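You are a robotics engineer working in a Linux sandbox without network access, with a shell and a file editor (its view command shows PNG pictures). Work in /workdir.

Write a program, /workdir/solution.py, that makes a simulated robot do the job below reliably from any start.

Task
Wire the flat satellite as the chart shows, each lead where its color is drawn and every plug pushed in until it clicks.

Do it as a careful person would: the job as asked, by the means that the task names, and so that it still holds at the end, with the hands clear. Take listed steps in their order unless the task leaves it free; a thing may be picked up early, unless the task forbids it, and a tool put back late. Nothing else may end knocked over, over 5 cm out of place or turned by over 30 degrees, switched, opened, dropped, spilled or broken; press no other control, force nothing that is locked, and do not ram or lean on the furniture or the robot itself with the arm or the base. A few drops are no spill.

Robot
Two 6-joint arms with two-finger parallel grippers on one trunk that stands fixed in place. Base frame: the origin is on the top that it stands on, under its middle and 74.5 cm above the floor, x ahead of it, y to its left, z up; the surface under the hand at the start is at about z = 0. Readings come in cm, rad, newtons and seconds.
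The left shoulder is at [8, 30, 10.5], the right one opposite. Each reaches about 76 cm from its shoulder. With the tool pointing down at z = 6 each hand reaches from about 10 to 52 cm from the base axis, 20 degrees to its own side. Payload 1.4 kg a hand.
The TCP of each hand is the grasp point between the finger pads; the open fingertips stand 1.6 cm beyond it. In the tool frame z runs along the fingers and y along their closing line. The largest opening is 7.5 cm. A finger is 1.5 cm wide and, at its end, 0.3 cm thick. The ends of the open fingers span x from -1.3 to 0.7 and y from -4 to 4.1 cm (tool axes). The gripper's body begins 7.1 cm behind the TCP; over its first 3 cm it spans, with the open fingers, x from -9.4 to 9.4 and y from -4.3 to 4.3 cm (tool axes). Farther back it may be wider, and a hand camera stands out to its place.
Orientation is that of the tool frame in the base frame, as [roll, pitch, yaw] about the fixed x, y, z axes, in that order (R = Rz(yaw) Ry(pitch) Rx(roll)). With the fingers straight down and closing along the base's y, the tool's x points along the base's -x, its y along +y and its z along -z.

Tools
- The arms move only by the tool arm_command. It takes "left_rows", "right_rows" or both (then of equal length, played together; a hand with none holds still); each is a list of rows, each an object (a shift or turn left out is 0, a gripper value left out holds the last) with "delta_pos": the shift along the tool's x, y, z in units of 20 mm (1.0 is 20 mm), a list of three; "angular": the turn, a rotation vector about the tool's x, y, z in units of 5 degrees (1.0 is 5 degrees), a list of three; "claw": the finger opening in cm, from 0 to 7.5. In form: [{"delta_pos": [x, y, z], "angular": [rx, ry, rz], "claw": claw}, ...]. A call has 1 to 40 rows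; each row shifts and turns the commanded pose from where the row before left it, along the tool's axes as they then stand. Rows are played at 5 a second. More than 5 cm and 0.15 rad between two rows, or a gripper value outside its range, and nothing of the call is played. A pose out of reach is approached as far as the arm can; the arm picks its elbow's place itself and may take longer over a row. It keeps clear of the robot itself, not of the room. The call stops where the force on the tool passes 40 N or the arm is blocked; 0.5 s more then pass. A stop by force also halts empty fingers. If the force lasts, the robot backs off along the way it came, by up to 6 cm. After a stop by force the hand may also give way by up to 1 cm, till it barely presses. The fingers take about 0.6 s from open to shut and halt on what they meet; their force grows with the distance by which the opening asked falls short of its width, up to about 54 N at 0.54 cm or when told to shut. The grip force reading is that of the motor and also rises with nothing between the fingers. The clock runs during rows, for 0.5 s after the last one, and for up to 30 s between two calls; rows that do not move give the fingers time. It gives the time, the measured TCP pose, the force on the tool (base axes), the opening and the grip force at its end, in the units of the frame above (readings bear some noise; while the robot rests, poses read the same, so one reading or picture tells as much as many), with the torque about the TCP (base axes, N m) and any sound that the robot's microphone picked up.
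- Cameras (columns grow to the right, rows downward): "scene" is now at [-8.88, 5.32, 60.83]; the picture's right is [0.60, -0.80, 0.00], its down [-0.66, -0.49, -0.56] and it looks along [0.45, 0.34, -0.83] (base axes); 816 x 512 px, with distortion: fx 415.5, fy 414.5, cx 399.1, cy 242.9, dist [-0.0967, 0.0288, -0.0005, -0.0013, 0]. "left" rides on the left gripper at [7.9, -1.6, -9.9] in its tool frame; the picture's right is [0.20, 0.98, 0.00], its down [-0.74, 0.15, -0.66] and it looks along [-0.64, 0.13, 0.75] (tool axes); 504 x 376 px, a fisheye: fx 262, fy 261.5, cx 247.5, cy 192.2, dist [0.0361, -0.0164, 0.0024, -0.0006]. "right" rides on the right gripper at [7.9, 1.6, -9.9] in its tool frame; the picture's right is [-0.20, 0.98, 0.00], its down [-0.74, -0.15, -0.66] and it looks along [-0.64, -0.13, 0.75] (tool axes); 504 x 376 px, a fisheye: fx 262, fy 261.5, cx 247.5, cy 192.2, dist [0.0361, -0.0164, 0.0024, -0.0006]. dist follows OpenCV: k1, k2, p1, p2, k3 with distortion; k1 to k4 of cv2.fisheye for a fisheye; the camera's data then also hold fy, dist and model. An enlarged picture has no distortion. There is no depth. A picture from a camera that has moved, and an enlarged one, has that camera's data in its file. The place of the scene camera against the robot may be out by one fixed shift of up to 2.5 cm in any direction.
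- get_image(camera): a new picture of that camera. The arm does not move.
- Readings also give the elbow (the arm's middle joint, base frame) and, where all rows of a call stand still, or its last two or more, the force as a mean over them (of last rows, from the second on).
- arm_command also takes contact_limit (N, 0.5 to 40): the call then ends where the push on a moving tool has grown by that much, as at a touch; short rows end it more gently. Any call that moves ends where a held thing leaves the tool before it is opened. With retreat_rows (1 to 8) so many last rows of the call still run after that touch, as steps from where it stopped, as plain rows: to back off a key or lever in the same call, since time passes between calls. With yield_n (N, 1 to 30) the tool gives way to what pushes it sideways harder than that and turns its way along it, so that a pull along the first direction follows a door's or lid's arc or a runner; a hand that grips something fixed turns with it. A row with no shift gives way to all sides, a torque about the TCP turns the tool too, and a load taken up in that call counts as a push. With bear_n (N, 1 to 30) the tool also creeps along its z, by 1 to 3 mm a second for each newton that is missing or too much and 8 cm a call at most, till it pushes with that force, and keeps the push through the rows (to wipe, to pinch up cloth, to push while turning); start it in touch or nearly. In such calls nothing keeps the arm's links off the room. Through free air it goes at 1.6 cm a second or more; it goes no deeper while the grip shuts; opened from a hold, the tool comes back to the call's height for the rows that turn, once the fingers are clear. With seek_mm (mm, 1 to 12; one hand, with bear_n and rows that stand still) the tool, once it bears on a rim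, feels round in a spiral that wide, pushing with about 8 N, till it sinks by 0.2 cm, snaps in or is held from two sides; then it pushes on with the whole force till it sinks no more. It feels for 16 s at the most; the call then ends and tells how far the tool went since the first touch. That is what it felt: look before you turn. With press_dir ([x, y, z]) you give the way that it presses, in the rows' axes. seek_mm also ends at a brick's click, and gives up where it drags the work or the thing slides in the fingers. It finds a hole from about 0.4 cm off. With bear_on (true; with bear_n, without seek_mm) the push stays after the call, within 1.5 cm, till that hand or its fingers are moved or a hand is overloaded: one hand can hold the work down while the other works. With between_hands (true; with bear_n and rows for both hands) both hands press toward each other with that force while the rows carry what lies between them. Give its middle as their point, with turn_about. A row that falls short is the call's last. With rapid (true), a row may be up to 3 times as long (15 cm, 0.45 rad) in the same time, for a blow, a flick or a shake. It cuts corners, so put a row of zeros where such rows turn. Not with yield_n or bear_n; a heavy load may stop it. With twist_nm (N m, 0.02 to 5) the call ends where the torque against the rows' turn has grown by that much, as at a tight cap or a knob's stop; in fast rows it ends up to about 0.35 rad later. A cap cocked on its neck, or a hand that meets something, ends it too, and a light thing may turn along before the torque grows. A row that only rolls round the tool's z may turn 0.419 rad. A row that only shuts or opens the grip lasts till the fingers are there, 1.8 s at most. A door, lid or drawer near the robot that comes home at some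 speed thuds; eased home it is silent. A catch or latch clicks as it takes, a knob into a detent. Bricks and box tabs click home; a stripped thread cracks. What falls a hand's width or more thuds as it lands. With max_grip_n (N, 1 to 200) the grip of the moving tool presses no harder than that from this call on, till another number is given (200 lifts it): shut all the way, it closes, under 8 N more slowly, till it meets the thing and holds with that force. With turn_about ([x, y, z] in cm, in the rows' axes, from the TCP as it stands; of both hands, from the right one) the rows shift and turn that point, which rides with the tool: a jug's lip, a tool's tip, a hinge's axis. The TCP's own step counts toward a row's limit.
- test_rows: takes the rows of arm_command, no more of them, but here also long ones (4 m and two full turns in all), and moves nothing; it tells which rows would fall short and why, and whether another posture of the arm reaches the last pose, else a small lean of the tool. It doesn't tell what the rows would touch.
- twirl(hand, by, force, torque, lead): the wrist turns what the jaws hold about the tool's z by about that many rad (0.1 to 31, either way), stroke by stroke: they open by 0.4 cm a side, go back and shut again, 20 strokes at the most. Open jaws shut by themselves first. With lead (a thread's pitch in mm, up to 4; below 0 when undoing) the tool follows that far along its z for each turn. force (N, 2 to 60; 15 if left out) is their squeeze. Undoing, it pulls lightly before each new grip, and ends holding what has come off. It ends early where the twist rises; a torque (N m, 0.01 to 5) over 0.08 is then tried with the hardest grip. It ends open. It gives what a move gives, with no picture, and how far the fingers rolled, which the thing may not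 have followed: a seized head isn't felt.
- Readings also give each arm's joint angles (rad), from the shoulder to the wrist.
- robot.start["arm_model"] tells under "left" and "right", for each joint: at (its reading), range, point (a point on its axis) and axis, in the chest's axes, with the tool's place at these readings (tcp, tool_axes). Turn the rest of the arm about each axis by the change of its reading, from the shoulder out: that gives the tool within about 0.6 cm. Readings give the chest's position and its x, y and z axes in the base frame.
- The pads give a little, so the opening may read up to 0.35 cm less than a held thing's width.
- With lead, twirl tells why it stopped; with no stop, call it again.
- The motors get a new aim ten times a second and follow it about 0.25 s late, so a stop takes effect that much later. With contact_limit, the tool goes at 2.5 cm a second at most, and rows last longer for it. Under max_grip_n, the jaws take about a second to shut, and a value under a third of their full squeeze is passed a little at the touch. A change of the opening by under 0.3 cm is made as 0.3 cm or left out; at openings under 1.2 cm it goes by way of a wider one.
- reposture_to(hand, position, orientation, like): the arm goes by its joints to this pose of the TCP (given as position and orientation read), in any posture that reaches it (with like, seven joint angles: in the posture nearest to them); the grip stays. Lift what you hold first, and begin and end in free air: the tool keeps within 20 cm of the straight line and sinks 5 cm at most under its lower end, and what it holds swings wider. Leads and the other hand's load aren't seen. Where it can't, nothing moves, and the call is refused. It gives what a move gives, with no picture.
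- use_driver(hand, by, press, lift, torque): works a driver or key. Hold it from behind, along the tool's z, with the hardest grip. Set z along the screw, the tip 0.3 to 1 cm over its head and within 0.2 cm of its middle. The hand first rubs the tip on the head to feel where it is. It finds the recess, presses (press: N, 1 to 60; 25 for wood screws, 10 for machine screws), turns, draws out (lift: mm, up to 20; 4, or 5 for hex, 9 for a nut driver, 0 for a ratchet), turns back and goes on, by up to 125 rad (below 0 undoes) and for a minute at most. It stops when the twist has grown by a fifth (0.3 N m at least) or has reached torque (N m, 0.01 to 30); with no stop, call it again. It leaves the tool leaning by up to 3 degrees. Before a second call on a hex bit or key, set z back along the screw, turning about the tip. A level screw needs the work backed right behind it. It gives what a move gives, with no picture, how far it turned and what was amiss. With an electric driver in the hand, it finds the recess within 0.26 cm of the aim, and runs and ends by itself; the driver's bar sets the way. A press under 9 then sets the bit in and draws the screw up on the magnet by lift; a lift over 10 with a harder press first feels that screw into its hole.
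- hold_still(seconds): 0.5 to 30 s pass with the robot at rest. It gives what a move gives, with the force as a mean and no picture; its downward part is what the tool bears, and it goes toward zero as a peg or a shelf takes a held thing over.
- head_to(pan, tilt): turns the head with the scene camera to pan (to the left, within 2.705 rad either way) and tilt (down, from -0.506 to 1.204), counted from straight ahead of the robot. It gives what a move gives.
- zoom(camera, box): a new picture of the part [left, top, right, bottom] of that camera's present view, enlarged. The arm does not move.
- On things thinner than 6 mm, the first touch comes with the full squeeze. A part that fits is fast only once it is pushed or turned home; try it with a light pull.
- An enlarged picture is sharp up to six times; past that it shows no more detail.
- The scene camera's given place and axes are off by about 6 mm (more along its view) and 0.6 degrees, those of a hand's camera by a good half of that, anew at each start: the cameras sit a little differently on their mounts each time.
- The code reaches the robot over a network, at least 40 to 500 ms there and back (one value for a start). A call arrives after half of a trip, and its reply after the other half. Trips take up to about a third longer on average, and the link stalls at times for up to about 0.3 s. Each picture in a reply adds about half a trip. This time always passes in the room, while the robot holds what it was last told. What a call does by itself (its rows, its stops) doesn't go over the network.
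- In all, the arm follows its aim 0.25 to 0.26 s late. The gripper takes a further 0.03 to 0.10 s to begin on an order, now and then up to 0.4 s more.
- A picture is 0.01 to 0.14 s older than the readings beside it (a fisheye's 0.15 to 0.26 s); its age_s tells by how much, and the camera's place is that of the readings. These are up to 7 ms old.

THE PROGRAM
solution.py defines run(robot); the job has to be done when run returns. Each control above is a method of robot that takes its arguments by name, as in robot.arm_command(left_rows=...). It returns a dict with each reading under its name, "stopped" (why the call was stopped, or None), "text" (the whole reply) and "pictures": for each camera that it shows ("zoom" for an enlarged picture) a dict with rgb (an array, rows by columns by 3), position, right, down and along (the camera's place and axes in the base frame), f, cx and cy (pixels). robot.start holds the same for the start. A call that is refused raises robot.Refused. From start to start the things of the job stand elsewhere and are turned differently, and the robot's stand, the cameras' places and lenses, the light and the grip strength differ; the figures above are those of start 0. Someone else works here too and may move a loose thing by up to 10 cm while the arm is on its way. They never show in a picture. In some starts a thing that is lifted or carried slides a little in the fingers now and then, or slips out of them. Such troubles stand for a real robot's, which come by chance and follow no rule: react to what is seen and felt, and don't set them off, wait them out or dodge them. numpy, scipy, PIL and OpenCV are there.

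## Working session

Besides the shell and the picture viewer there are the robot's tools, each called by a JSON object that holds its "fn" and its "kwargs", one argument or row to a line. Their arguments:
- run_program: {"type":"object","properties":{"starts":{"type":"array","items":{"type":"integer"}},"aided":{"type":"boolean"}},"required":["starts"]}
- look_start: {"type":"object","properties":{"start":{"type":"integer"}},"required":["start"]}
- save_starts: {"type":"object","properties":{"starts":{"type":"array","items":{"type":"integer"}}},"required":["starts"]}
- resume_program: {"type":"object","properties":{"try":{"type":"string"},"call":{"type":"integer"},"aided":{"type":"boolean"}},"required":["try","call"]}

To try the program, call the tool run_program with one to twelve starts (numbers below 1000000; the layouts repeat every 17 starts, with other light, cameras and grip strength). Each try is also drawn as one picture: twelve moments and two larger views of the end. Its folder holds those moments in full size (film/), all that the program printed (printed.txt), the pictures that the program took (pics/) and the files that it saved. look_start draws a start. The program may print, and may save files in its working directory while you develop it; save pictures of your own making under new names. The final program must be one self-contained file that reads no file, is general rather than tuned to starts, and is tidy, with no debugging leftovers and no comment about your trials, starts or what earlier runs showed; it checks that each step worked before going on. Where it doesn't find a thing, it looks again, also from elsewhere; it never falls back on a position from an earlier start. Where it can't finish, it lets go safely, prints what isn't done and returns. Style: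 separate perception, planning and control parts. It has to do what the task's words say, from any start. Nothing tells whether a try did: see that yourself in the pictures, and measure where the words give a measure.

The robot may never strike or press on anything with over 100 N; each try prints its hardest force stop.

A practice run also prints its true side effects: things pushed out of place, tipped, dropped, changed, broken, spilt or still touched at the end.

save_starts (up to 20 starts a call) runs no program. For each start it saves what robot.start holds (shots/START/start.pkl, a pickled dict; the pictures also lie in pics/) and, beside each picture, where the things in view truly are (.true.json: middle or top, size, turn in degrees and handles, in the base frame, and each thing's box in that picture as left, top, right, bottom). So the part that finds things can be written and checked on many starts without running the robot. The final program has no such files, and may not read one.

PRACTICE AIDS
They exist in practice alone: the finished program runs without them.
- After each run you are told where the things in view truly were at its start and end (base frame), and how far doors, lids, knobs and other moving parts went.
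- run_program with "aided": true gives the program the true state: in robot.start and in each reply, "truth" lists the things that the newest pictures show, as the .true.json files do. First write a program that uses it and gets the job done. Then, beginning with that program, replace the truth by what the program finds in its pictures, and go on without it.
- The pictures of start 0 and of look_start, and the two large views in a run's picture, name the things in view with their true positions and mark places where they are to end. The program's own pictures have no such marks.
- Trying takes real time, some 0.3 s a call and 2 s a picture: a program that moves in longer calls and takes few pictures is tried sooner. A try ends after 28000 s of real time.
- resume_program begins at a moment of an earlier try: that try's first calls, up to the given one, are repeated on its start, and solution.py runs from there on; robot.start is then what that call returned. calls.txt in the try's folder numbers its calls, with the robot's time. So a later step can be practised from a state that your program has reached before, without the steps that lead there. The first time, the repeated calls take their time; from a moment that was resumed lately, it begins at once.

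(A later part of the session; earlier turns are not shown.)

```bash
cd /workdir && cat src/c_planning.py
```

```text
# ======================================================================================================
# Planning
# ======================================================================================================

OPEN, PICK_OPENING, PLUG_OPENING = 7.5, 2.7, 1.4
PIVOT = np.array([0.0, 0.0, -1.0])  # the point that a lightly held plug turns about, in the plug frame
PINCH = np.array([-0.15, 0.0, 0.8])  # where that point is to lie between the pads, in the tool frame
WORK_LEAN, MOST_LEAN = 0.31, 0.76  # how far the hand should lean, and may lean, when the plug in it is upright
RIGHT_WALL = -37.0
STANDING_GRIP = Pose([0.0, 0.0, 1.3], Ry(WORK_LEAN))  # how a plug that stands in a socket is taken, in the tool frame
LEAD_REACH = 25.0  # how far one plug of a lead may be taken from the other
HANGING_HEIGHT = 30.0  # height of the hand at which a lead held by one plug just touches the table
# Places on the sides of the boxes, in the board frame, each with the way that the side faces.
TIPPING_WALLS = [(-3.5, 18.2, np.pi / 2), (0.5, 18.2, np.pi / 2), (8.4, 18.2, np.pi / 2), (-5.0, 12.0, np.pi),
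                 (-3.5, -17.0, -np.pi / 2), (0.5, -17.0, -np.pi / 2), (8.4, -13.0, -np.pi / 2), (-5.0, -12.0, np.pi), (2.4, -15.3, 0.0)]


def box_distance(points, low, high):
    beyond = np.maximum(np.subtract(low, points), np.subtract(points, high))
    return np.linalg.norm(np.maximum(beyond, 0), axis=-1) + np.minimum(beyond.max(-1), 0)


def rod_distance(points, a, b):
    along = np.subtract(b, a)
    share = np.clip((points - a) @ along / (along @ along), 0, 1)
    return np.linalg.norm(points - a - np.multiply.outer(share, along), axis=-1)


class Room:
    """What stands on the table: the board, the chart and the plugs already in."""

    def __init__(self, board):
        self.board, self.chart_aside, self.seated = board, 0.0, {}

    def without(self, socket):
        other = copy.copy(self)
        other.seated = {name: color for name, color in self.seated.items() if name != socket}
        return other

    def chart_distance(self, points):
        local = chart_pose(self.board, self.chart_aside).inv() @ points
        return box_distance(local, [0, -CHART_HALF_WIDTH, -20], [CHART_HEIGHT / np.cos(CHART_LEAN), CHART_HALF_WIDTH, 0.5])

    def box_distance(self, points):
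        local = self.board.inv() @ points
        return np.min([box_distance(local, [x0, y0, -LID_Z], [x1, y1, 0]) for x0, x1, y0, y1 in BOXES.values()], axis=0)

    def plate_distance(self, points):
        return box_distance(self.board.inv() @ points, [*PLATE[::2], -2 * LID_Z], [*PLATE[1::2], PLATE_Z - LID_Z])

    def side(self, point):
        """1 on the left half of the board and beyond, -1 on the right."""
        return 1 if (self.board.inv() @ point)[1] > 0 else -1

    def stalks(self, height):
        """Foot and top of each seated plug with the first piece of its cable."""
        return [self.board @ [socket_point(name), socket_point(name, height)] for name in self.seated]

    def plug_distance(self, points):
        """From these points to the nearest seated plug."""
        return min((rod_distance(points, foot, top).min() - BODY_R for foot, top in self.stalks(3.0)), default=np.inf)

    def distance(self, points):
        """From these points to the nearest hard thing."""
        return min(self.chart_distance(points).min(), self.box_distance(points).min(), points[..., 1].min() - RIGHT_WALL, self.plug_distance(points))

    def crowding(self, points):
        """How much these points get among the cables that rise from the seated plugs."""
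        return sum(max(0.0, 1 - rod_distance(points, foot, top).min() / 4.0) for foot, top in self.stalks(9.0))

    def resting_point(self, eye, ray):
        """Where on this line of sight the middle of a lying plug would be; None if no plug can lie there."""
        if ray[2] > -0.2:
            return None
        high, low = (eye + ray * (z + BODY_R - eye[2]) / ray[2] for z in (LID_Z, 0))
        if self.box_distance(high) < BODY_R + 0.01:
            return high
        in_range = -8 < low[0] < 62 and -36 < low[1] < 78
        return low if in_range and self.chart_distance(np.linspace(eye, low, 40)).min() > -1 else None

    def anchor(self, color):
        """Top of this lead's plug that is already in, if one is."""
        return next((self.board @ socket_point(name, 3.6) for name, seated in self.seated.items() if seated == color), None)

    def under_arch(self, points):
        """Whether any of these points is near a finished lead, which may stand up as a high arch."""
        flat = (self.board.inv() @ points)[:, :2]
        return any(rod_distance(flat, SOCKETS[a], SOCKETS[b]).min() < 8
                   for a, b in itertools.combinations(self.seated, 2) if self.seated[a] == self.seated[b])


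def plan_order(wiring):
    """The leads of the right half, then of the left, each from the middle outward: so those already in are least in the way."""
    middles = {color: np.mean([SOCKETS[name][1] for name in sockets]) for color, sockets in wiring.items()}
    return sorted(wiring, key=lambda color: (middles[color] > 2.5, abs(middles[color])))


def plan_socket(kin, room, sockets, place):
    """Which of its empty sockets a lead that lies at this place goes into next. It is the outer one, so that the tail stays off
    the boxes. But the finished loop falls outward from there: if that would cover an empty socket, it is the inner one, as
    long as the tail can then be got at."""
    side = room.side(place)
    inner, outer = (pick(sockets, key=lambda name: side * SOCKETS[name][1]) for pick in (min, max))
    beside = np.add(SOCKETS[outer], (0, 5 * side))
    covers = any(np.linalg.norm(xy - beside) < 2 for name, xy in SOCKETS.items() if name not in room.seated)
    handy = side * SOCKETS[inner][1] > 0 and np.linalg.norm((room.board @ socket_point(inner))[:2] - kin.base) > 16
    return inner if covers and handy else outer


def hand_points(kin, opening):
    """Points all over the fingers, the body, the wrist and the camera of a hand, in the tool frame."""
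    fingers = [(x, side * (opening / 2 + out), z)
               for z, back, thick in ((1.6, -0.5, 0.3), (0.3, -1.6, 0.55), (-1, -2.7, 0.8), (-2.5, -5, 1.2), (-4, -7.5, 1.6), (-5.3, -9.7, 2))
               for x in np.linspace(back, 0.6, 2 + int(-back / 1.3)) for side in (-1, 1) for out in (0, thick)]
    body = itertools.product(np.linspace(-9.4, 0.6, 6), np.linspace(-4.3, 4.3, 5), (-7.1, -10.1))
    wrist = itertools.product((-7.9, -0.9), (-3, 3), (-13, -16, -19, -22, -25))
    camera = itertools.product((6.8, 8.7, 10.4), 1.6 * kin.sign + np.array([-1.9, 0, 1.9]), (-9.4, -11, -12.8))
    return np.array([*fingers, *body, *wrist, *camera])


def body_gap(kin, joints):
    """Room between the hand and the robot itself, beyond the berth that the robot keeps."""
    joints = joints - kin.offsets
    balls = np.array([(8.5, 1.8 * kin.sign, -11.8, 3.7), (-0.9, 0, -0.2, 4.4), (-1.6, 0, -6.9, 6.7), (-6.1, 0, -7.3, 6.6),
                      (-4.4, 0, -12, 5.5), (-4.4, 0, -17, 5.0), (-4.7, 0, -23.5, 7.5)])
    middles, (x, y) = kin.pose(joints) @ balls[:, :3], kin.base
    rods = ((*kin.upper_arm(joints), 2.2), ([x, y, 0], [x, y, 11.5], 3.5), ([x + 2, -y, 0], [x - 1, -y, 37], 5.5), ([3, 0, 0], [-23, 0, 60], 1.0))
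    blocks = (([x - 1.7, y - 8.5, -5], [x + 1.7, y + 8.5, 4.6]), ([-6.5, -2.7, -5], [1.4, 2.7, 5]))
    distances = [rod_distance(middles, a, b) - radius for a, b, radius in rods] + [box_distance(middles, *block) for block in blocks]
    return np.min(distances - balls[:, 3])


def hand_gap(kin, room, joints, points):
    """Room around these points of the hand, with the arm at these joints."""
    return min(room.distance(kin.pose(joints) @ points), 2 * body_gap(kin, joints) - 1.4)


def clearance(kin, room, joints, points):
    """The same, but negative where the joints are near their limits."""
    return hand_gap(kin, room, joints, points) if kin.margin(joints) > 0.05 else -1.0


def leaning(yaw, lean, side=0.0):
    """Tool axes for fingers that point down and, by the lean, along the yaw; the camera is on the other side."""
    return Rz(yaw) @ Ry(-lean) @ Rx(side) @ DOWN


def near_joints(kin, pose):
    """Joints that put the tool at this place, leaning outward as little as the arm needs; None if none do."""
    across = np.cross(unit([*(pose.p[:2] - kin.base), 0]), UP)
    for lean in np.arange(0, 1.4, 0.04):
        joints = kin.joints(Pose(pose.p, rotv(lean * across) @ pose.R))
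        joints[5] = np.clip(joints[5], *(kin.range[5] + kin.offsets[5] + [0.09, -0.09]))
        if kin.margin(joints) > 0.08:
            return joints
    return None


def plan_route(kin, room, start, goal, opening, anchor=None):
    """Joints to pass through from the start to the goal: up, across and down, with as much room as needed."""
    points, best = hand_points(kin, opening), (-np.inf, None)
    ends = [hand_gap(kin, room, joints, points) for joints in (start, goal)]

    def rise(joints, height):
        pose = kin.pose(joints)
        steps = [near_joints(kin, pose.moved(lift * UP)) for lift in np.linspace(0, height - pose.p[2], 4)[1:] if lift > 0.2]
        return [joints] + [step for step in steps if step is not None and body_gap(kin, step) > min(0.7, body_gap(kin, joints) - 0.1)]

    def routes():
        way = np.array([kin.pose(joints).p for joints in np.linspace(start, goal, 12)])
        heights = (13.0, 16.0, 20.0) if opening == PLUG_OPENING else (24.0, 19.0, 15.0) if room.under_arch(way) else (15.0, 19.0, 23.0)
        columns = [(rise(start, height), rise(goal, height)[::-1]) for height in heights]
        for up, down in columns:
            for via in ([], [np.r_[up[-1][0], down[0][1:]]], [np.r_[down[0][0], up[-1][1:]]]):
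                yield up, via, down
        chance = np.random.default_rng(0)
        for up, down in columns * 25:
            via = (up[-1] + down[0]) / 2 + chance.normal(0, [0.25, 0.2, 0.2, 0.25, 0.1, 0.4])
            if kin.margin(via) > 0.05 and kin.pose(via).p[2] > 10:
                yield up, [via], down

    for up, via, down in routes():
        legs = [up[-1], *via, down[0]]
        samples = np.concatenate([np.linspace(a, b, 4 + int(8 * np.abs(a - b).max())) for a, b in zip(legs, legs[1:])])
        gap = min(hand_gap(kin, room, joints, points) for joints in samples)
        if anchor is not None:
            spans = [np.linalg.norm(kin.pose(joints).p - anchor) for joints in samples]
            gap = min(gap, max(LEAD_REACH + 6, spans[0] + 2.1, spans[-1] + 2.1) - max(spans))
        if gap > best[0] + 0.2:
            best = (gap, up[1:] + via + down)
        if gap > min(2.0, min(ends) + 1.0):
            break
    return best[1] if best[0] > min(0.1, *ends) - 0.4 else None


def plan_lookout(kin, room, point, height=17.0, back=11.0, turn=0.0):
    """Joints from which the hand camera sees this point; None if there are none."""
    azimuth, out = heading(point[:2] - kin.base), np.linalg.norm(point[:2] - kin.base)
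    for radius in sorted(np.arange(15.0, 52.0), key=lambda radius: abs(radius - out + back))[:14]:
        place = np.r_[kin.base + radius * np.array([np.cos(azimuth), np.sin(azimuth)]), height]
        joints = near_joints(kin, Pose(place, leaning(azimuth + turn, 0.1)))
        if joints is not None and clearance(kin, room, joints, hand_points(kin, OPEN)) > 2.5:
            return joints
    return None


class Grasp:
    """A way to take a lying plug. It is `direct` if the plug can then be tipped upright and plugged in."""

    def __init__(self, plug, forward, lean=0.0, turn=0.0, side=0.0, aside=0.0):
        self.plug, self.style, self.direct = plug, (forward, lean, turn, side, aside), forward and lean < 0.2
        self.cost = 10 * (not self.direct) + 3 * abs(lean + 0.07 * forward) + 4 * abs(turn) + 5 * abs(side) + 2.5 * abs(aside)

    def tool(self):
        forward, lean, turn, side, aside = self.style
        R = leaning(heading(self.plug.R[:, 2]) + np.pi * forward + turn, lean, side)
        pose = Pose(self.plug @ (PIVOT * forward) - R @ (PINCH + [0, aside, 0]), R)
        lowest = min((pose @ finger_corners(PLUG_OPENING, k))[:, 2].min() for k in (-1, 1))
        return pose.moved(max(0.0, underside(self.plug) - lowest) * UP)

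    def on_plate(self, room):
        """How much a fingertip would be held up by the plate under the boxes."""
        tips = np.concatenate([finger_corners(opening, k)[[0, 1, 4, 5]] for opening in (PLUG_OPENING, PICK_OPENING) for k in (-1, 1)])
        return max(0.0, 0.1 - room.plate_distance(self.tool() @ tips).min())

    def hover(self, kin):
        """Joints from which the hand camera has a close look at the plug."""
        return near_joints(kin, self.tool() @ Pose([0, 0, -4.5]))

    def fits(self, kin, room, least):
        """Whether the hand has at least this much room for it."""
        points, joints = hand_points(kin, PICK_OPENING), kin.joints(self.tool())
        margin = min(kin.margin(joints), kin.margin(kin.joints(self.tool() @ Pose([0, 0, -2.4]))))
        if margin < 0.07 + 0.1 * least or hand_gap(kin, room, joints, points) < least or room.plug_distance(self.tool() @ points) < 0.4 + least:
            return False
        hover = self.hover(kin)
        return hover is not None and clearance(kin, room, hover, points) > least


def plan_grasp(kin, room, plug, failed=()):
    """The best way for this arm to take the plug, unlike those that failed on it; None if there is none."""
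    styles = itertools.product((True, False), (-0.6, -0.5, -0.35, -0.2, -0.1, 0, 0.15, 0.3, 0.45, 0.6), (0, -0.17, 0.17, -0.33, 0.33),
                               (0, -0.18, 0.18, -0.35, 0.35), (0, -0.35, 0.35))
    failed = [grasp.tool() for grasp in failed if np.linalg.norm(grasp.plug.p - plug.p) < 2.0]
    grasps = [Grasp(plug, *style) for style in styles]
    if room.plate_distance(plug.p) < 3.5:
        for grasp in grasps:
            grasp.cost += 8 * grasp.on_plate(room)
    if room.plug_distance(plug.p) < 16:
        points = hand_points(kin, PICK_OPENING)
        for grasp in grasps:
            grasp.cost += 7 * max(0.0, 1.3 - room.plug_distance(grasp.tool() @ points))
    for grasp in sorted(grasps, key=lambda grasp: grasp.cost):
        if grasp.fits(kin, room, 0.15) and all(grasp.tool().apart(pose)[1] > 0.25 for pose in failed):
            return grasp
    return None


def lying_places(worker, room, socket, others, former):
    """Poses in which a plug lies clear of the boxes and of the `others`, which are points on other leads, within its lead's
    reach of the socket and handy for the working arm. The best come first; those like its `former` pose are preferred."""
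    choices, points = [], hand_points(worker, PICK_OPENING)
    for x, y in itertools.product(np.arange(-17, 20, 2.5), np.arange(-34, 40, 2.5)):
        spot = room.board @ [x, y, BODY_R - LID_Z]
        inward, trailing = worker.base - spot[:2], (spot - room.board @ socket_point(socket))[:2]
        if room.distance(spot[None]) > 5.5 and np.linalg.norm(trailing) < LEAD_REACH - 1:
            cost = (np.linalg.norm(spot - former.p) / 12 + abs(np.linalg.norm(inward) - 28) / 8 + abs(np.linalg.norm(trailing) - 19) / 4
                    - 0.4 * np.linalg.norm(others - spot, axis=1).min(initial=5))
            ways = np.array([heading(inward), heading(trailing), heading(former.R[:, 2])])
            choices += [(cost + wrap(yaw - ways) ** 2 @ [0.7, 0.9, 0.1], tuple(spot), yaw) for yaw in np.arange(0, 2 * np.pi, 0.2)]
    for _, spot, yaw in sorted(choices):
        taking = worker.joints(Grasp(plug_pose(spot, yaw), True).tool())
        if abs(taking[5]) < 1.6 and clearance(worker, room, taking, points) > 2.0:
            yield plug_pose(spot, yaw)


def plan_laying(kin, room, held, places):
    """Tool pose in which this arm lays its plug, held in that pose, on the first of the places that it can; None if it cannot."""
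    axis = held.R[:, 2]
    forward, points = axis[0] > 0, hand_points(kin, PICK_OPENING)
    level = np.arctan2(-axis[2], axis[0]) if forward else np.arctan2(axis[2], -axis[0])
    for place, tilt in ((place, tilt) for place in places for tilt in (0, 0.2, -0.2, 0.4, -0.4, 0.8, 1.2)):
        R = leaning(heading(place.R[:, 2]) + np.pi * forward, np.clip(level + tilt, -0.6, 0.6))
        pose = Pose(place.p - R @ held.p, R)
        pose = pose.moved((0.2 - min((pose @ points)[:, 2].min(), underside(pose @ held))) * UP)
        if clearance(kin, room, kin.joints(pose), points) > 1.0 and near_joints(kin, pose.moved(4 * UP)) is not None:
            return pose
    return None


def plan_drawing_out(kin, room, tail, top, places):
    """Joints that lift a lead by one plug to the height `top`, where it hangs free over the place where its tail lay,
    and then trail it out so that its tail comes to lie on the first of the places that it can; also that place."""
    points = hand_points(kin, PLUG_OPENING)

    def above(point, height):
        azimuth, out = heading(point[:2] - kin.base), np.clip(np.linalg.norm(point[:2] - kin.base) - 4, 16, 54)
        return near_joints(kin, Pose([*(kin.base + out * np.array([np.cos(azimuth), np.sin(azimuth)])), height], leaning(azimuth, 0)))

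    def free(path):
        return [joints for joints in path if joints is not None and hand_gap(kin, room, joints, points) > 1.0]

    lifting = free([above(tail, height) for height in (22, HANGING_HEIGHT, top)])
    for place in places:
        trailing = [above(place.p - along * place.R[:, 2], height) for along, height in ((0, top), (0, HANGING_HEIGHT), (8, 26), (14, 20))]
        if lifting and len(free(trailing)) == 4:
            return lifting + trailing, place
    return None, None


def plug_angle(held):
    """Angle from the fingers to the held plug's pin, toward the camera's side."""
    return np.arctan2(held.R[0, 2], held.R[2, 2])


def grip_depth(held):
    """How far the rear of the held plug's body lies between the fingers."""
    rear = held @ [0, 0, -BODY_END + 0.2]
    return min(FINGER[0, 2] - rear[2], FINGER[0, 0] - rear[0])


class Tipping:
    """The plug, held lightly, turns about the grip while its pin rests against the side of a box and the hand arcs over it."""
    LENGTH, DEPTH = 3.15, 1.25  # from the grip to the tip, and from the lid down to the tip

    def __init__(self, board, wall, held):
        self.wall, self.angle = board @ Pose([*wall[:2], 0], Rz(wall[2])), plug_angle(held)
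        self.pinch = held @ [0, 0, PIN_END - self.LENGTH]
        self.first_lean = np.clip(self.angle - 1.0, WORK_LEAN, wall[3])

    def tool(self, share, gap=0.0):
        """Tool pose when this share of the turn is made, at a gap from the wall."""
        slant = (self.angle - self.first_lean) * (1 - share)
        out = max(self.LENGTH * np.sin(slant) + PIN_R * np.cos(slant), (self.LENGTH - 1) * np.sin(slant) + BODY_R * np.cos(slant))
        up = self.LENGTH * np.cos(slant) - self.DEPTH - PIN_R * np.sin(slant)
        R = self.wall.R @ leaning(0, self.first_lean + (WORK_LEAN - self.first_lean) * share)
        return Pose(self.wall @ [out + gap, 0, up] - R @ self.pinch, R)


def plan_tipping(kin, room, held, near, anchor, failed=()):
    """The wall on the same side of the board as the point `near` at which the held plug is best tipped upright, with the way to
    come at it and the most that the hand may lean there; if possible not one that failed. None if there is none."""
    points, choices = hand_points(kin, PLUG_OPENING), []
    walls = [wall for wall in TIPPING_WALLS if wall[1] * room.side(near) > 0]
    for (x, y, facing), skew, lean in itertools.product(walls, (0, -0.25, 0.25), (0.62, 0.46, WORK_LEAN)):
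        wall = (x, y, facing + skew, lean)
        tipping = Tipping(room.board, wall, held)
        poses = [tipping.tool(0, 1.0).moved(3 * UP), tipping.tool(0, 1.0), tipping.tool(1)]
        gap = min(clearance(kin, room, kin.joints(pose), points) for pose in poses)
        if gap > -0.2 and (anchor is None or np.linalg.norm(poses[0].p - anchor) < LEAD_REACH + 3):
            awkward = 5 * max(0.0, tipping.angle - tipping.first_lean - 1.0) + 3 * abs(skew) + max(0.0, 0.5 - gap) - 0.01 * lean
            crowding = sum(room.crowding(pose @ points) for pose in poses[1:])
            choices.append((np.linalg.norm(poses[0].p - near) / 20 + 2 * crowding + awkward + 0.7 * [wall[:2] for wall in failed].count((x, y)), wall))
    return min(choices)[1] if choices else None


def over_socket(board, socket, held, yaw, height):
    """Tool pose that holds the plug upright, its tip at this height over the socket."""
    return board @ Pose(socket_point(socket, height + PIN_END), leaning(yaw, 0)) @ held.inv()


def plan_insertions(kin, room, held, socket):
    """The yaws against the board at which the held plug can be put into the socket, best first."""
    points, choices = hand_points(kin, PICK_OPENING), []
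    sight = np.linspace([7.9, 1.6 * kin.sign, -9.9], [0, 0, 3], 10)
    for yaw in np.arange(-np.pi, np.pi, np.pi / 36):
        poses = [over_socket(room.board, socket, held, yaw, height) for height in (2.0, -1.0)]
        joints = [kin.joints(pose) for pose in poses]
        if min(kin.margin(q) for q in joints) > 0.1 and min(clearance(kin, room, q, points) for q in joints) > 0.3:
            pushing = joints[1] + kin.lead_for(joints[1], held.p, -24 * UP)
            cramped = max(0.0, 0.05 - kin.margin(pushing)) / 0.02 + 2 * max(0.0, 1.2 - body_gap(kin, pushing))
            crowding = 2 * room.crowding(poses[0] @ sight) + room.crowding(poses[1] @ points)
            choices.append((cramped + crowding + 0.5 * joints[1][5] ** 2 + 0.3 * yaw ** 2, yaw))
    return [yaw for _, yaw in sorted(choices)]


def plan_retreat(kin, room, pose):
    """Joints that draw the open fingers off a standing plug and its cable, from this tool pose."""
    back, points = unit([*pose.R[:2, 0], 0]), hand_points(kin, PICK_OPENING)
    for out in (1.0, 0.5, 0.0):
        path = [near_joints(kin, pose.moved(out * far * back + up * UP)) for far, up in ((1, 2.5), (3, 6))]
        if all(joints is not None and hand_gap(kin, room, joints, points) > 0.3 for joints in path):
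            break
    return [joints for joints in path if joints is not None]
```

```bash
cd /workdir && cat src/d_control.py
```

```text
# ======================================================================================================
# Control
# ======================================================================================================

FULL_GRIP, LIGHT_GRIP = 200, 4


class Setback(Exception):
    """A step did not work."""


class Link:
    """The robot with its latest readings."""

    def __init__(self, robot):
        self.robot, self.readings = robot, dict(robot.start)
        self.gains = {'scene': 1.0, 'left': 1.0, 'right': 1.0}
        self.popped = False  # whether a plug was heard to come out

    def call(self, control, **arguments):
        try:
            reply = getattr(self.robot, control)(**arguments)
        except self.robot.Refused as refusal:
            raise Setback(f'{control} was refused: {refusal}') from None
        self.readings.update(reply)
        self.popped |= 'pop' in (reply.get('heard') or '')
        return reply

    def picture(self, camera):
        return View(self.call('get_image', camera=camera)['pictures'][camera], self.gains[camera])

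    def zoom(self, camera, view, point, half_height):
        """Enlarged picture round a point, for a camera that stands as in the view."""
        half = half_height * view.size / view.size[1]
        middle = np.clip(view.project(point), half, view.size - half)
        box = [int(round(edge)) for edge in (*(middle - half), *(middle + half))]
        return View(self.call('zoom', camera=camera, box=box)['pictures']['zoom'], self.gains[camera])


class Head:
    """The scene camera."""

    def __init__(self, link):
        self.link, self.shift = link, np.zeros(3)

    def true(self, view):
        return view.at(view.pose.moved(self.shift))

    def look_at(self, point):
        sight = point - np.array([-8.0, 3.0, 60.0])
        tilt = np.arctan2(-sight[2], np.linalg.norm(sight[:2]))
        self.link.call('head_to', pan=float(heading(sight)), tilt=float(min(tilt, 1.2)))
        return self.true(self.link.picture('scene'))

    def zoom(self, view, point, half_height):
        return self.true(self.link.zoom('scene', view, point, half_height))


class Arm:
    """One arm with its hand and camera. Poses and joints are the true ones, as far as they are known."""
    CREEP = np.array([0.02, 0.012, 0.02, 0.02, 0.03, 0.035])  # more than each joint's play from friction

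    def __init__(self, link, side):
        self.link, self.side = link, side
        self.kin = Kinematics(link.readings['arm_model'][side], np.array(link.readings['chest position']))
        self.aim = self.kin.joints(self.read_pose())
        self.camera = View(link.readings['pictures'][side]).within(self.read_pose())
        self.mount, self.sights, self.heard = np.zeros(3), [], ''

    def reading(self, name):
        return self.link.readings[f'{self.side}_{name}']

    def read_pose(self):
        return Pose(self.reading('position'), Rotation.from_euler('xyz', self.reading('orientation')).as_matrix())

    def joints(self):
        joints = self.kin.joints(self.read_pose())
        return np.where(np.isnan(joints), np.array(self.reading('joint angles'))[Kinematics.JOINTS], joints) + self.kin.offsets

    def tool(self):
        return self.kin.pose(self.joints())

    def lag(self):
        """How far the command leads the joints."""
        return self.aim + self.kin.offsets - self.joints()

    def holds_plug(self):
        return 1.1 < self.reading('width') < 1.65

    def clicked(self):
        return 'snap' in self.heard or 'click' in self.heard

    def in_tool(self, view):
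        return view.within(self.read_pose() @ Pose(self.mount))

    def picture(self):
        """A picture from the hand, in the tool frame."""
        return self.in_tool(self.link.picture(self.side))

    def close_up(self, point=(0, 0, 2.0)):
        """An enlarged picture round a point near the fingertips, in the tool frame."""
        return self.in_tool(self.link.zoom(self.side, self.camera, point, 70))

    def command(self, rows, **options):
        """Plays the rows; gives the number of the row that fell short, if one did."""
        reply = self.link.call('arm_command', **{f'{self.side}_rows': rows}, **options)
        self.heard += reply.get('heard') or ''
        if reply['stopped']:
            self.aim = self.joints() - self.kin.offsets
            raise Setback(f"the {self.side} arm {reply['stopped']}")
        short = re.search(r'out of reach.*?row (\d+)', reply['text'])
        return short and int(short[1])

    def play(self, stops, opening):
        """Commands the joints through these stops, one row each."""
        poses = [self.kin.pose(joints) for joints in stops]
        changes = [a.inv() @ b for a, b in zip(poses, poses[1:])]
        rows = [{'delta_pos': (change.p / 2).tolist(), 'angular': (np.degrees(rvec(change.R)) / 5).tolist()} for change in changes]
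        if opening is not None:
            rows[0]['claw'] = opening
        short = self.command(rows)
        self.aim = stops[-1]
        if short:
            self.aim = np.clip(self.joints() - self.kin.offsets, *np.sort(stops[short - 1:short + 1], axis=0))
            if self.kin.pose(self.aim).apart(poses[-1])[0] > 1.2:
                raise Setback(f'the {self.side} arm fell short')

    def move(self, path, step=3.5, opening=None):
        """Commands the joints through the path, easing in and out, by about `step` cm a row."""
        if any(joints is None or np.isnan(joints).any() for joints in path):
            raise Setback('a pose is out of reach')
        low, high = self.kin.range.T
        corners = [self.aim, *(np.clip(joints - self.kin.offsets, low + 0.025, high - 0.025) for joints in path)]
        fine = np.concatenate([np.linspace(a, b, 6, endpoint=False) for a, b in zip(corners, corners[1:])] + [corners[-1:]])
        poses = [self.kin.pose(joints) for joints in fine]
        way = np.cumsum([0] + [max(np.divide(a.apart(b), (step, min(0.06 * step, 0.125)))) + 1e-9 for a, b in zip(poses, poses[1:])])
        count = int(np.ceil(way[-1] + 1.0))
        strides = np.minimum(1, 0.5 * np.minimum(np.arange(count) + 1, count - np.arange(count)))
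        marks = np.r_[0, np.cumsum(strides) * way[-1] / strides.sum(), way[-1]]
        stops = np.array([np.interp(marks, way, angles) for angles in fine.T]).T
        for first in range(0, len(stops) - 1, 40):
            self.play(stops[first:first + 41], opening)
        note('move', self)

    def settle(self):
        """In free air, where the joints are close to their command: puts right what is believed of that."""
        if np.abs(self.lag()).max() > 0.045:
            note('resync', np.degrees(self.lag()))
            self.aim = self.joints() - self.kin.offsets

    def follow(self, poses, step):
        """Takes the tool through the poses, leading the joints by as much as they trail now."""
        lead = np.clip(self.lag(), -0.12, 0.12)
        self.move([self.kin.joints(pose) + lead for pose in poses], step)

    def steer(self, pose, tolerance, tries=3, step=1.5):
        """Brings the tool to the pose by its readings, or till it bears on something."""
        for _ in range(tries):
            self.follow([pose], step)
            if self.tool().apart(pose)[0] < tolerance or self.reading('force')[2] > 14:
                break

    def creep(self, pose, lead):
        """Comes down on the pose with every joint moving one way, so that friction holds each back by the same
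        amount each time; `lead` makes up for that."""
        joints = self.kin.joints(pose)
        above = self.kin.joints(pose.moved(0.8 * UP)) - joints
        ways = np.where([0, 1, 1, 1, 0, 0], np.sign(above), -1)
        self.move([joints + lead + above + ways * self.CREEP, joints + lead], step=0.5)
        return joints - self.joints()

    def press(self, pose, point, lead, force):
        """Commands the pose with the joints leading so that this point of the tool bears straight down with that force."""
        joints = self.kin.joints(pose)
        self.move([joints + lead + self.kin.lead_for(joints, point, -force * UP)], step=0.25 if abs(force) < 3 else 0.6)

    def grip(self, force):
        self.command([{'claw': 0.0}] * 5, max_grip_n=force)

    def open(self, opening):
        self.command([{'claw': opening}] * 3, max_grip_n=FULL_GRIP)
```

```bash
cd /workdir && sed -n 1,330p src/e_job.py
```

```text
# ======================================================================================================
# The job
# ======================================================================================================

PARKED = {'left': np.array([-1.5, -0.1, 1.5, 1.35, 1.57, 0.0]), 'right': np.array([0.0, -0.1, 1.4, 1.35, 1.57, 0.0])}


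class Job:
    """The left arm does the wiring; the right one only hands over leads that lie beyond its reach."""

    def __init__(self, robot):
        self.link = Link(robot)
        self.head, self.left, self.right = Head(self.link), Arm(self.link, 'left'), Arm(self.link, 'right')
        self.room = self.map = self.wiring = self.first_view = None
        self.loose = {color: [] for color in HUES}
        self.taken = self.held = None  # the plug in the hand: its pose where it lay, and in the tool frame
        self.failed_grasps, self.failed_walls, self.hand_views = [], [], []
        self.undone = list(SOCKETS)  # the sockets in which no plug has been seen to be home

    # -------------------------------------------------------------------------------------- getting ready

    def prepare(self):
        for arm in (self.left, self.right):
            self.find_mount(arm, arm.camera)
        for arm in (self.right, self.left):
            arm.move([arm.joints() - [0, 0.2, 0, 0, 0, 0], PARKED[arm.side]], opening=OPEN)
        self.survey_board()
        self.survey_chart()
        seen = self.room.board.p
        self.calibrate(self.left, [(4, 12), (2, 0), (3, -10)])
        self.head.shift += self.room.board.p - seen
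        self.first_view = self.first_view.at(self.first_view.pose.moved(self.room.board.p - seen))
        for color in HUES:
            self.remember(color, find_loose_plugs(self.first_view, color, self.room))

    def find_mount(self, arm, view):
        """Finds the fingers in the hand camera's picture, and so how the camera sits."""
        shift, found = find_fingers(view, arm.reading('width'))
        note('mount', arm.side, shift, found)
        if found > 0.5:
            arm.mount = arm.mount + shift
        return found > 0.5

    def survey_board(self):
        for point in ([33, 19, 0], [25, 25, 0], [35, 0, 0], [35, 40, 0]):
            view = self.head.look_at(np.array(point))
            rough, match = find_board(view)
            if match > 0.55:
                close = self.head.zoom(view, rough @ [4, 0, 0], 85)
                board, rings = fit_rings(close, rough)
                note('board', match, rings, board and board.p)
                if rings >= 8:
                    self.map = BoardMap(close, board)
                    self.head.shift[2] = LID_Z - board.p[2]
                    self.room = Room(Pose([*board.p[:2], LID_Z], Rz(heading(board.R[:, 0]))))
                    self.link.gains['scene'] = white_gains([close.within(board)])
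                    self.first_view = self.head.look_at(np.array(point))
                    return
        raise Setback('the boxes were not found')

    def survey_chart(self):
        for aside, half in ((0, 130), (-10, 170), (10, 170), (0, 250)):
            middle = chart_pose(self.room.board, aside) @ [14, 0, 0]
            chart = read_chart(self.head.zoom(self.head.look_at(middle), middle, half), self.room.board)
            note('chart', chart)
            if chart:
                self.wiring, self.room.chart_aside = chart
                return
        raise Setback('the chart could not be read')

    def calibrate(self, arm, spots):
        """Looks at the board from above these spots on it, to learn the arm's joint offsets and its camera's color cast."""
        views = []
        for (x, y), turn in zip(spots * 2, (-0.6, 0.0, 0.6, 0.0, 0.4, -0.3)):
            joints = plan_lookout(arm.kin, self.room, self.room.board @ [x, y, 0], height=13.0, back=1.0, turn=turn)
            if joints is not None and len(arm.sights) < 3:
                self.travel(arm, joints, OPEN)
                view = arm.picture()
                board = self.sight_board(arm, view, reach=4.5)
                views += [view.within(board)] if board else []
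        if len(arm.sights) < 2:
            raise Setback(f'the {arm.side} hand could not make out the board')
        self.link.gains[arm.side] = white_gains(views)
        note('gains', self.link.gains)

    def sight_board(self, arm, view, reach):
        """The board's pose in the tool frame as the hand sees it now, or None; each sight refines the arm's offsets."""
        board, spots = self.map.locate(view, arm.tool().inv() @ self.room.board, reach)
        note('sight', arm, board, spots)
        if spots < 16:
            return None
        joints = arm.joints() - arm.kin.offsets
        if spots >= 45 and all(np.abs(joints - other).max() > 0.08 for other, _ in arm.sights):
            arm.sights.append((joints, board.inv()))
            arm.kin.offsets, self.room.board = fit_arm(arm.kin, arm.sights, self.room.board, 1.5 if arm is self.left else 0.01)
            note('offsets', np.degrees(arm.kin.offsets), self.room.board.p)
        return board

    # --------------------------------------------------------------------------------------- getting about

    def travel(self, arm, goal, opening, anchor=None):
        """Takes the hand to these joints, over and round what stands on the table."""
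        if goal is None:
            raise Setback('a pose is out of reach')
        carrying = opening == PLUG_OPENING
        if not carrying and arm.tool().p[2] > 4:
            arm.settle()
        route = plan_route(arm.kin, self.room, arm.joints(), goal, opening, anchor)
        if route is None:
            raise Setback('there is no free way')
        arm.move(route, step=2.6 if carrying else 3.8, opening=None if carrying else opening)
        if carrying and not arm.holds_plug():
            raise Setback('the plug slipped out of the fingers')

    def park(self, arm):
        if np.abs(arm.joints() - PARKED[arm.side]).max() > 0.15:
            self.travel(arm, PARKED[arm.side], OPEN)

    # ---------------------------------------------------------------------------------------- finding plugs

    def remember(self, color, found):
        if found:
            self.loose[color] = [plug for plug, score in found if score > 0.55 * found[0][1]][:2 if self.room.anchor(color) is None else 1]
        return found and self.loose[color]

    def plugs_from_hand(self, arm, color):
        view = arm.picture()
        self.sight_board(arm, view, reach=2.5)
        self.hand_views = [view.at(arm.tool() @ view.pose), *self.hand_views[:1]]
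        found = find_loose_plugs(self.hand_views[0], color, self.room, finger_test(view, arm.reading('width')))
        note('hand sees', color, found, arm)
        return found

    def expected_place(self, color):
        """Where a loose plug of this lead is likely to lie."""
        anchor, known = self.room.anchor(color), self.loose[color]
        place = known[0].p if known else self.room.board @ [-8, 28 * np.sign(SOCKETS[self.wiring[color][0]][1]), -3]
        if anchor is not None:
            place = anchor + (place - anchor) * min(1.0, 20 / np.linalg.norm(place - anchor))
        return np.r_[place[:2], BODY_R]

    def lookouts(self, color):
        """What is seen of this lead's loose plugs from one place after another, starting with the likeliest."""
        arm, place = self.left, self.expected_place(color)

        def from_hand(point):
            joints = plan_lookout(arm.kin, self.room, point)
            if joints is None:
                return []
            self.travel(arm, joints, OPEN)
            return self.plugs_from_hand(arm, color)

        def from_head(point, half):
            self.park(arm)
            found = find_loose_plugs(self.head.zoom(self.head.look_at(point), point, half), color, self.room)
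            note('head sees', color, found)
            return found

        if np.linalg.norm(place[:2] - arm.kin.base) < 48:
            yield from_hand(place)
        yield from_head(place, 110)
        for point in ([25, -8, 0], [30, 20, 0], [25, 50, 0]):
            yield from_head(np.array(point, float), 170)
        sweep = [np.r_[arm.kin.base + out * np.array([np.cos(azimuth), np.sin(azimuth)]), 0]
                 for out, azimuths in ((24, (1.2, 0.6, 0.0, -0.6, -1.2)), (46, (1.4, 0.85, -0.85, -1.4))) for azimuth in azimuths]
        for point in sorted(sweep, key=lambda point: np.linalg.norm(point - place)):
            yield from_hand(point)

    def choose_grasp(self, plugs):
        """The arm and the grasp for the handiest of these plugs; None if none can be taken."""
        for arm in (self.left, self.right):
            grasps = [grasp for grasp in (plan_grasp(arm.kin, self.room, plug, self.failed_grasps) for plug in plugs) if grasp]
            if grasps:
                return arm, min(grasps, key=lambda grasp: grasp.cost)
        return None

    def find(self, color):
        for found in self.lookouts(color):
            choice = found and self.choose_grasp(self.remember(color, found))
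            if choice:
                return choice
        self.failed_grasps.clear()
        raise Setback(f'no {color} plug was found where it can be taken')

    # ---------------------------------------------------------------------------------------------- picking

    def close_in(self, arm, grasp, color):
        """Hovers over the plug till the hand camera has it plainly in the place where it was expected."""
        for looks in range(5):
            self.travel_near(arm, grasp.hover(arm.kin))
            plugs = self.remember(color, self.plugs_from_hand(arm, color))
            if not plugs:
                break
            plug, before = min(plugs, key=lambda plug: np.linalg.norm(plug.p - grasp.plug.p)), grasp
            grasp = Grasp(plug, *before.style)
            if not grasp.fits(arm.kin, self.room, -0.3) or not (grasp.direct or looks):
                grasp = plan_grasp(arm.kin, self.room, plug, self.failed_grasps[:-1])
            if grasp is None:
                break
            distance, angle = grasp.tool().apart(before.tool())
            if distance < 1.8 and angle < 0.35:
                return grasp
        raise Setback(f'the {color} plug is not where it was seen')

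    def travel_near(self, arm, goal):
        distance, angle = arm.tool().apart(arm.kin.pose(goal))
        if distance < 4 and angle < 0.6:
            arm.move([goal], opening=OPEN)
        else:
            self.travel(arm, goal, OPEN)

    def pick(self, arm, grasp, color):
        """Takes the plug and lifts it."""
        arm.move([arm.kin.joints(grasp.tool() @ Pose([0, 0, -2.4]))], opening=PICK_OPENING)
        tool = arm.tool()
        view = arm.close_up(tool.inv() @ grasp.plug.p)
        plug, found = refine_plug(view.at(tool @ view.pose), color, grasp.plug, finger_test(view, arm.reading('width')))
        note('refine', color, plug, grasp.plug, found)
        if found[0] < 0.5:
            raise Setback(f'the {color} plug is not under the fingers')
        pose = Grasp(plug, *grasp.style).tool()
        arm.steer(pose @ Pose([0, 0, -1.5]), 0.25)
        arm.steer(pose.moved(-0.5 * UP), 0.9, tries=2, step=0.8)
        self.held = arm.tool().inv() @ plug
        note('down', arm, pose, self.held)
        if arm.tool().p[2] > pose.p[2] + 1.5:
            raise Setback('the fingers did not get down to the plug')
        if arm.reading('force')[2] > 10:
            arm.press(arm.tool(), FINGER[0], np.zeros(6), 4.0)
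        self.taken = plug
        arm.grip(FULL_GRIP)
        if arm.holds_plug():
            arm.move([grasp.hover(arm.kin)], step=1.5)
        if not arm.holds_plug():
            self.taken = None
            raise Setback('the fingers missed the plug')

    def other_loose_leads(self, color):
        return [other for other in self.wiring if other != color and self.room.anchor(other) is None]

    def lying_places(self, color, socket):
        """Good places for a loose plug of this lead, given the socket that its other plug is in or goes to."""
        others = [find_cable(view, other) for view in (self.first_view, *self.hand_views) for other in self.other_loose_leads(color)]
        return lying_places(self.left.kin, self.room, socket, np.concatenate([np.empty((0, 3)), *others]), self.taken)

    def lay_down(self, arm, color):
        """Lays the held plug where the left arm can take it well."""
        socket = next((socket for socket in self.wiring[color] if socket in self.room.seated), None) or self.next_socket(color)
        pose = plan_laying(arm.kin, self.room, self.held, self.lying_places(color, socket))
        if pose is None:
            raise Setback('there is no place to lay the plug')
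        note('lay', pose.p, np.degrees(heading((pose @ self.held).R[:, 2])))
        above = near_joints(arm.kin, pose.moved(4 * UP))
        self.travel(arm, above, PLUG_OPENING, self.room.anchor(color))
        arm.steer(pose, 0.4, tries=2)
        arm.open(PICK_OPENING)
        arm.move([above])
        self.loose[color] = [pose @ self.held]

    def draw_out(self, color, socket, tail, top):
        """Lifts the lead by the held plug till it hangs free of all others, and lays its tail within reach of the socket."""
        path, place = plan_drawing_out(self.left.kin, self.room, tail, top, self.lying_places(color, socket))
        if path is not None:
            note('draw out', tail, place.p, np.degrees(heading(place.R[:, 2])))
            self.travel(self.left, path[0], PLUG_OPENING)
            self.left.move(path[1:-3], step=2.2)
            self.left.move(path[-3:], step=2.0)
            note('look', self, color)
            self.loose[color] = [place]

    # ------------------------------------------------------------------------------------------ plugging in

    def see_held(self, color, angles, least=0.45):
        """Measures the held plug's pose in the tool frame; tells whether enough of its outline was found for that."""
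        if not self.left.holds_plug():
            raise Setback('the plug slipped out of the fingers')
        held, found = find_held_plug(self.left.close_up(), color, self.left.reading('width'), angles)
        note('held', color, held, found, self.left)
        if found[0] > least:
            self.held = held
        return found[0] > least

    def tip_once(self, tipping, deeper):
        arm = self.left
        arm.move([arm.kin.joints(tipping.tool(0, 1.0).moved(2 * UP))])
        arm.steer(tipping.tool(0, 0.7), 0.35, tries=2)
        arm.grip(LIGHT_GRIP)
        for shares in ((0, 0.15, 0.3), (0.45, 0.6), (0.8, 1.0), (1.0,), (1.0,)):
            arm.follow([tipping.tool(share, -deeper) for share in shares], step=0.7)
            note('tip', arm, tipping.tool(shares[-1], -deeper))
            if (arm.tool().p - tipping.tool(1, -deeper).p) @ tipping.wall.R[:, 0] < 0.15 and shares[-1] == 1:
                break
        arm.grip(FULL_GRIP)
        arm.move([arm.kin.joints(tipping.tool(1, 0.8)), near_joints(arm.kin, tipping.tool(1, 1.2).moved(3.5 * UP))], step=1.5)

    def tip_upright(self, color, socket):
        """Turns the plug in the fingers till it points nearly as they do."""
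        arm, anchor = self.left, self.room.anchor(color)
        wall = plan_tipping(arm.kin, self.room, self.held, self.taken.p, anchor, self.failed_walls)
        if wall is None:
            raise Setback('no box is free to tip the plug against')
        note('wall', wall)
        self.failed_walls.append(wall)
        self.travel(arm, near_joints(arm.kin, Tipping(self.room.board, wall, self.held).tool(0, 1.2).moved(3.5 * UP)), PLUG_OPENING, anchor)
        seen, daring = self.see_held(color, (0.3, 2.1)), 0.05 * min(len(self.failed_walls), 5)
        for deeper in (0.1, 0.4, 0.7):
            if not seen or grip_depth(self.held) + daring < (0.17 if deeper < 0.2 else 0.4):
                break
            tipping = Tipping(self.room.board, wall, self.held)
            self.tip_once(tipping, deeper)
            seen = self.see_held(color, (-0.5, tipping.angle + 0.3))
            enough = WORK_LEAN + (0.25 if plug_angle(self.held) < tipping.angle - 0.08 else 0.35)
            if plug_angle(self.held) < enough and plan_insertions(arm.kin, self.room, self.held, socket):
                break
        if not seen:
            raise Setback('the plug is not plain to see in the fingers')
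        if plug_angle(self.held) > MOST_LEAN:
            raise Setback('the plug does not turn upright in this grip')
        self.failed_walls.pop()

    def sight_socket(self):
        """The board's pose as the arm has it here; None if cables hide too much of the lids."""
        board = self.sight_board(self.left, self.left.picture(), reach=1.5)
        return board and self.left.tool() @ board

    def check_held(self, color, least):
        return self.see_held(color, plug_angle(self.held) + np.array([-0.4, 0.6]), least)
```

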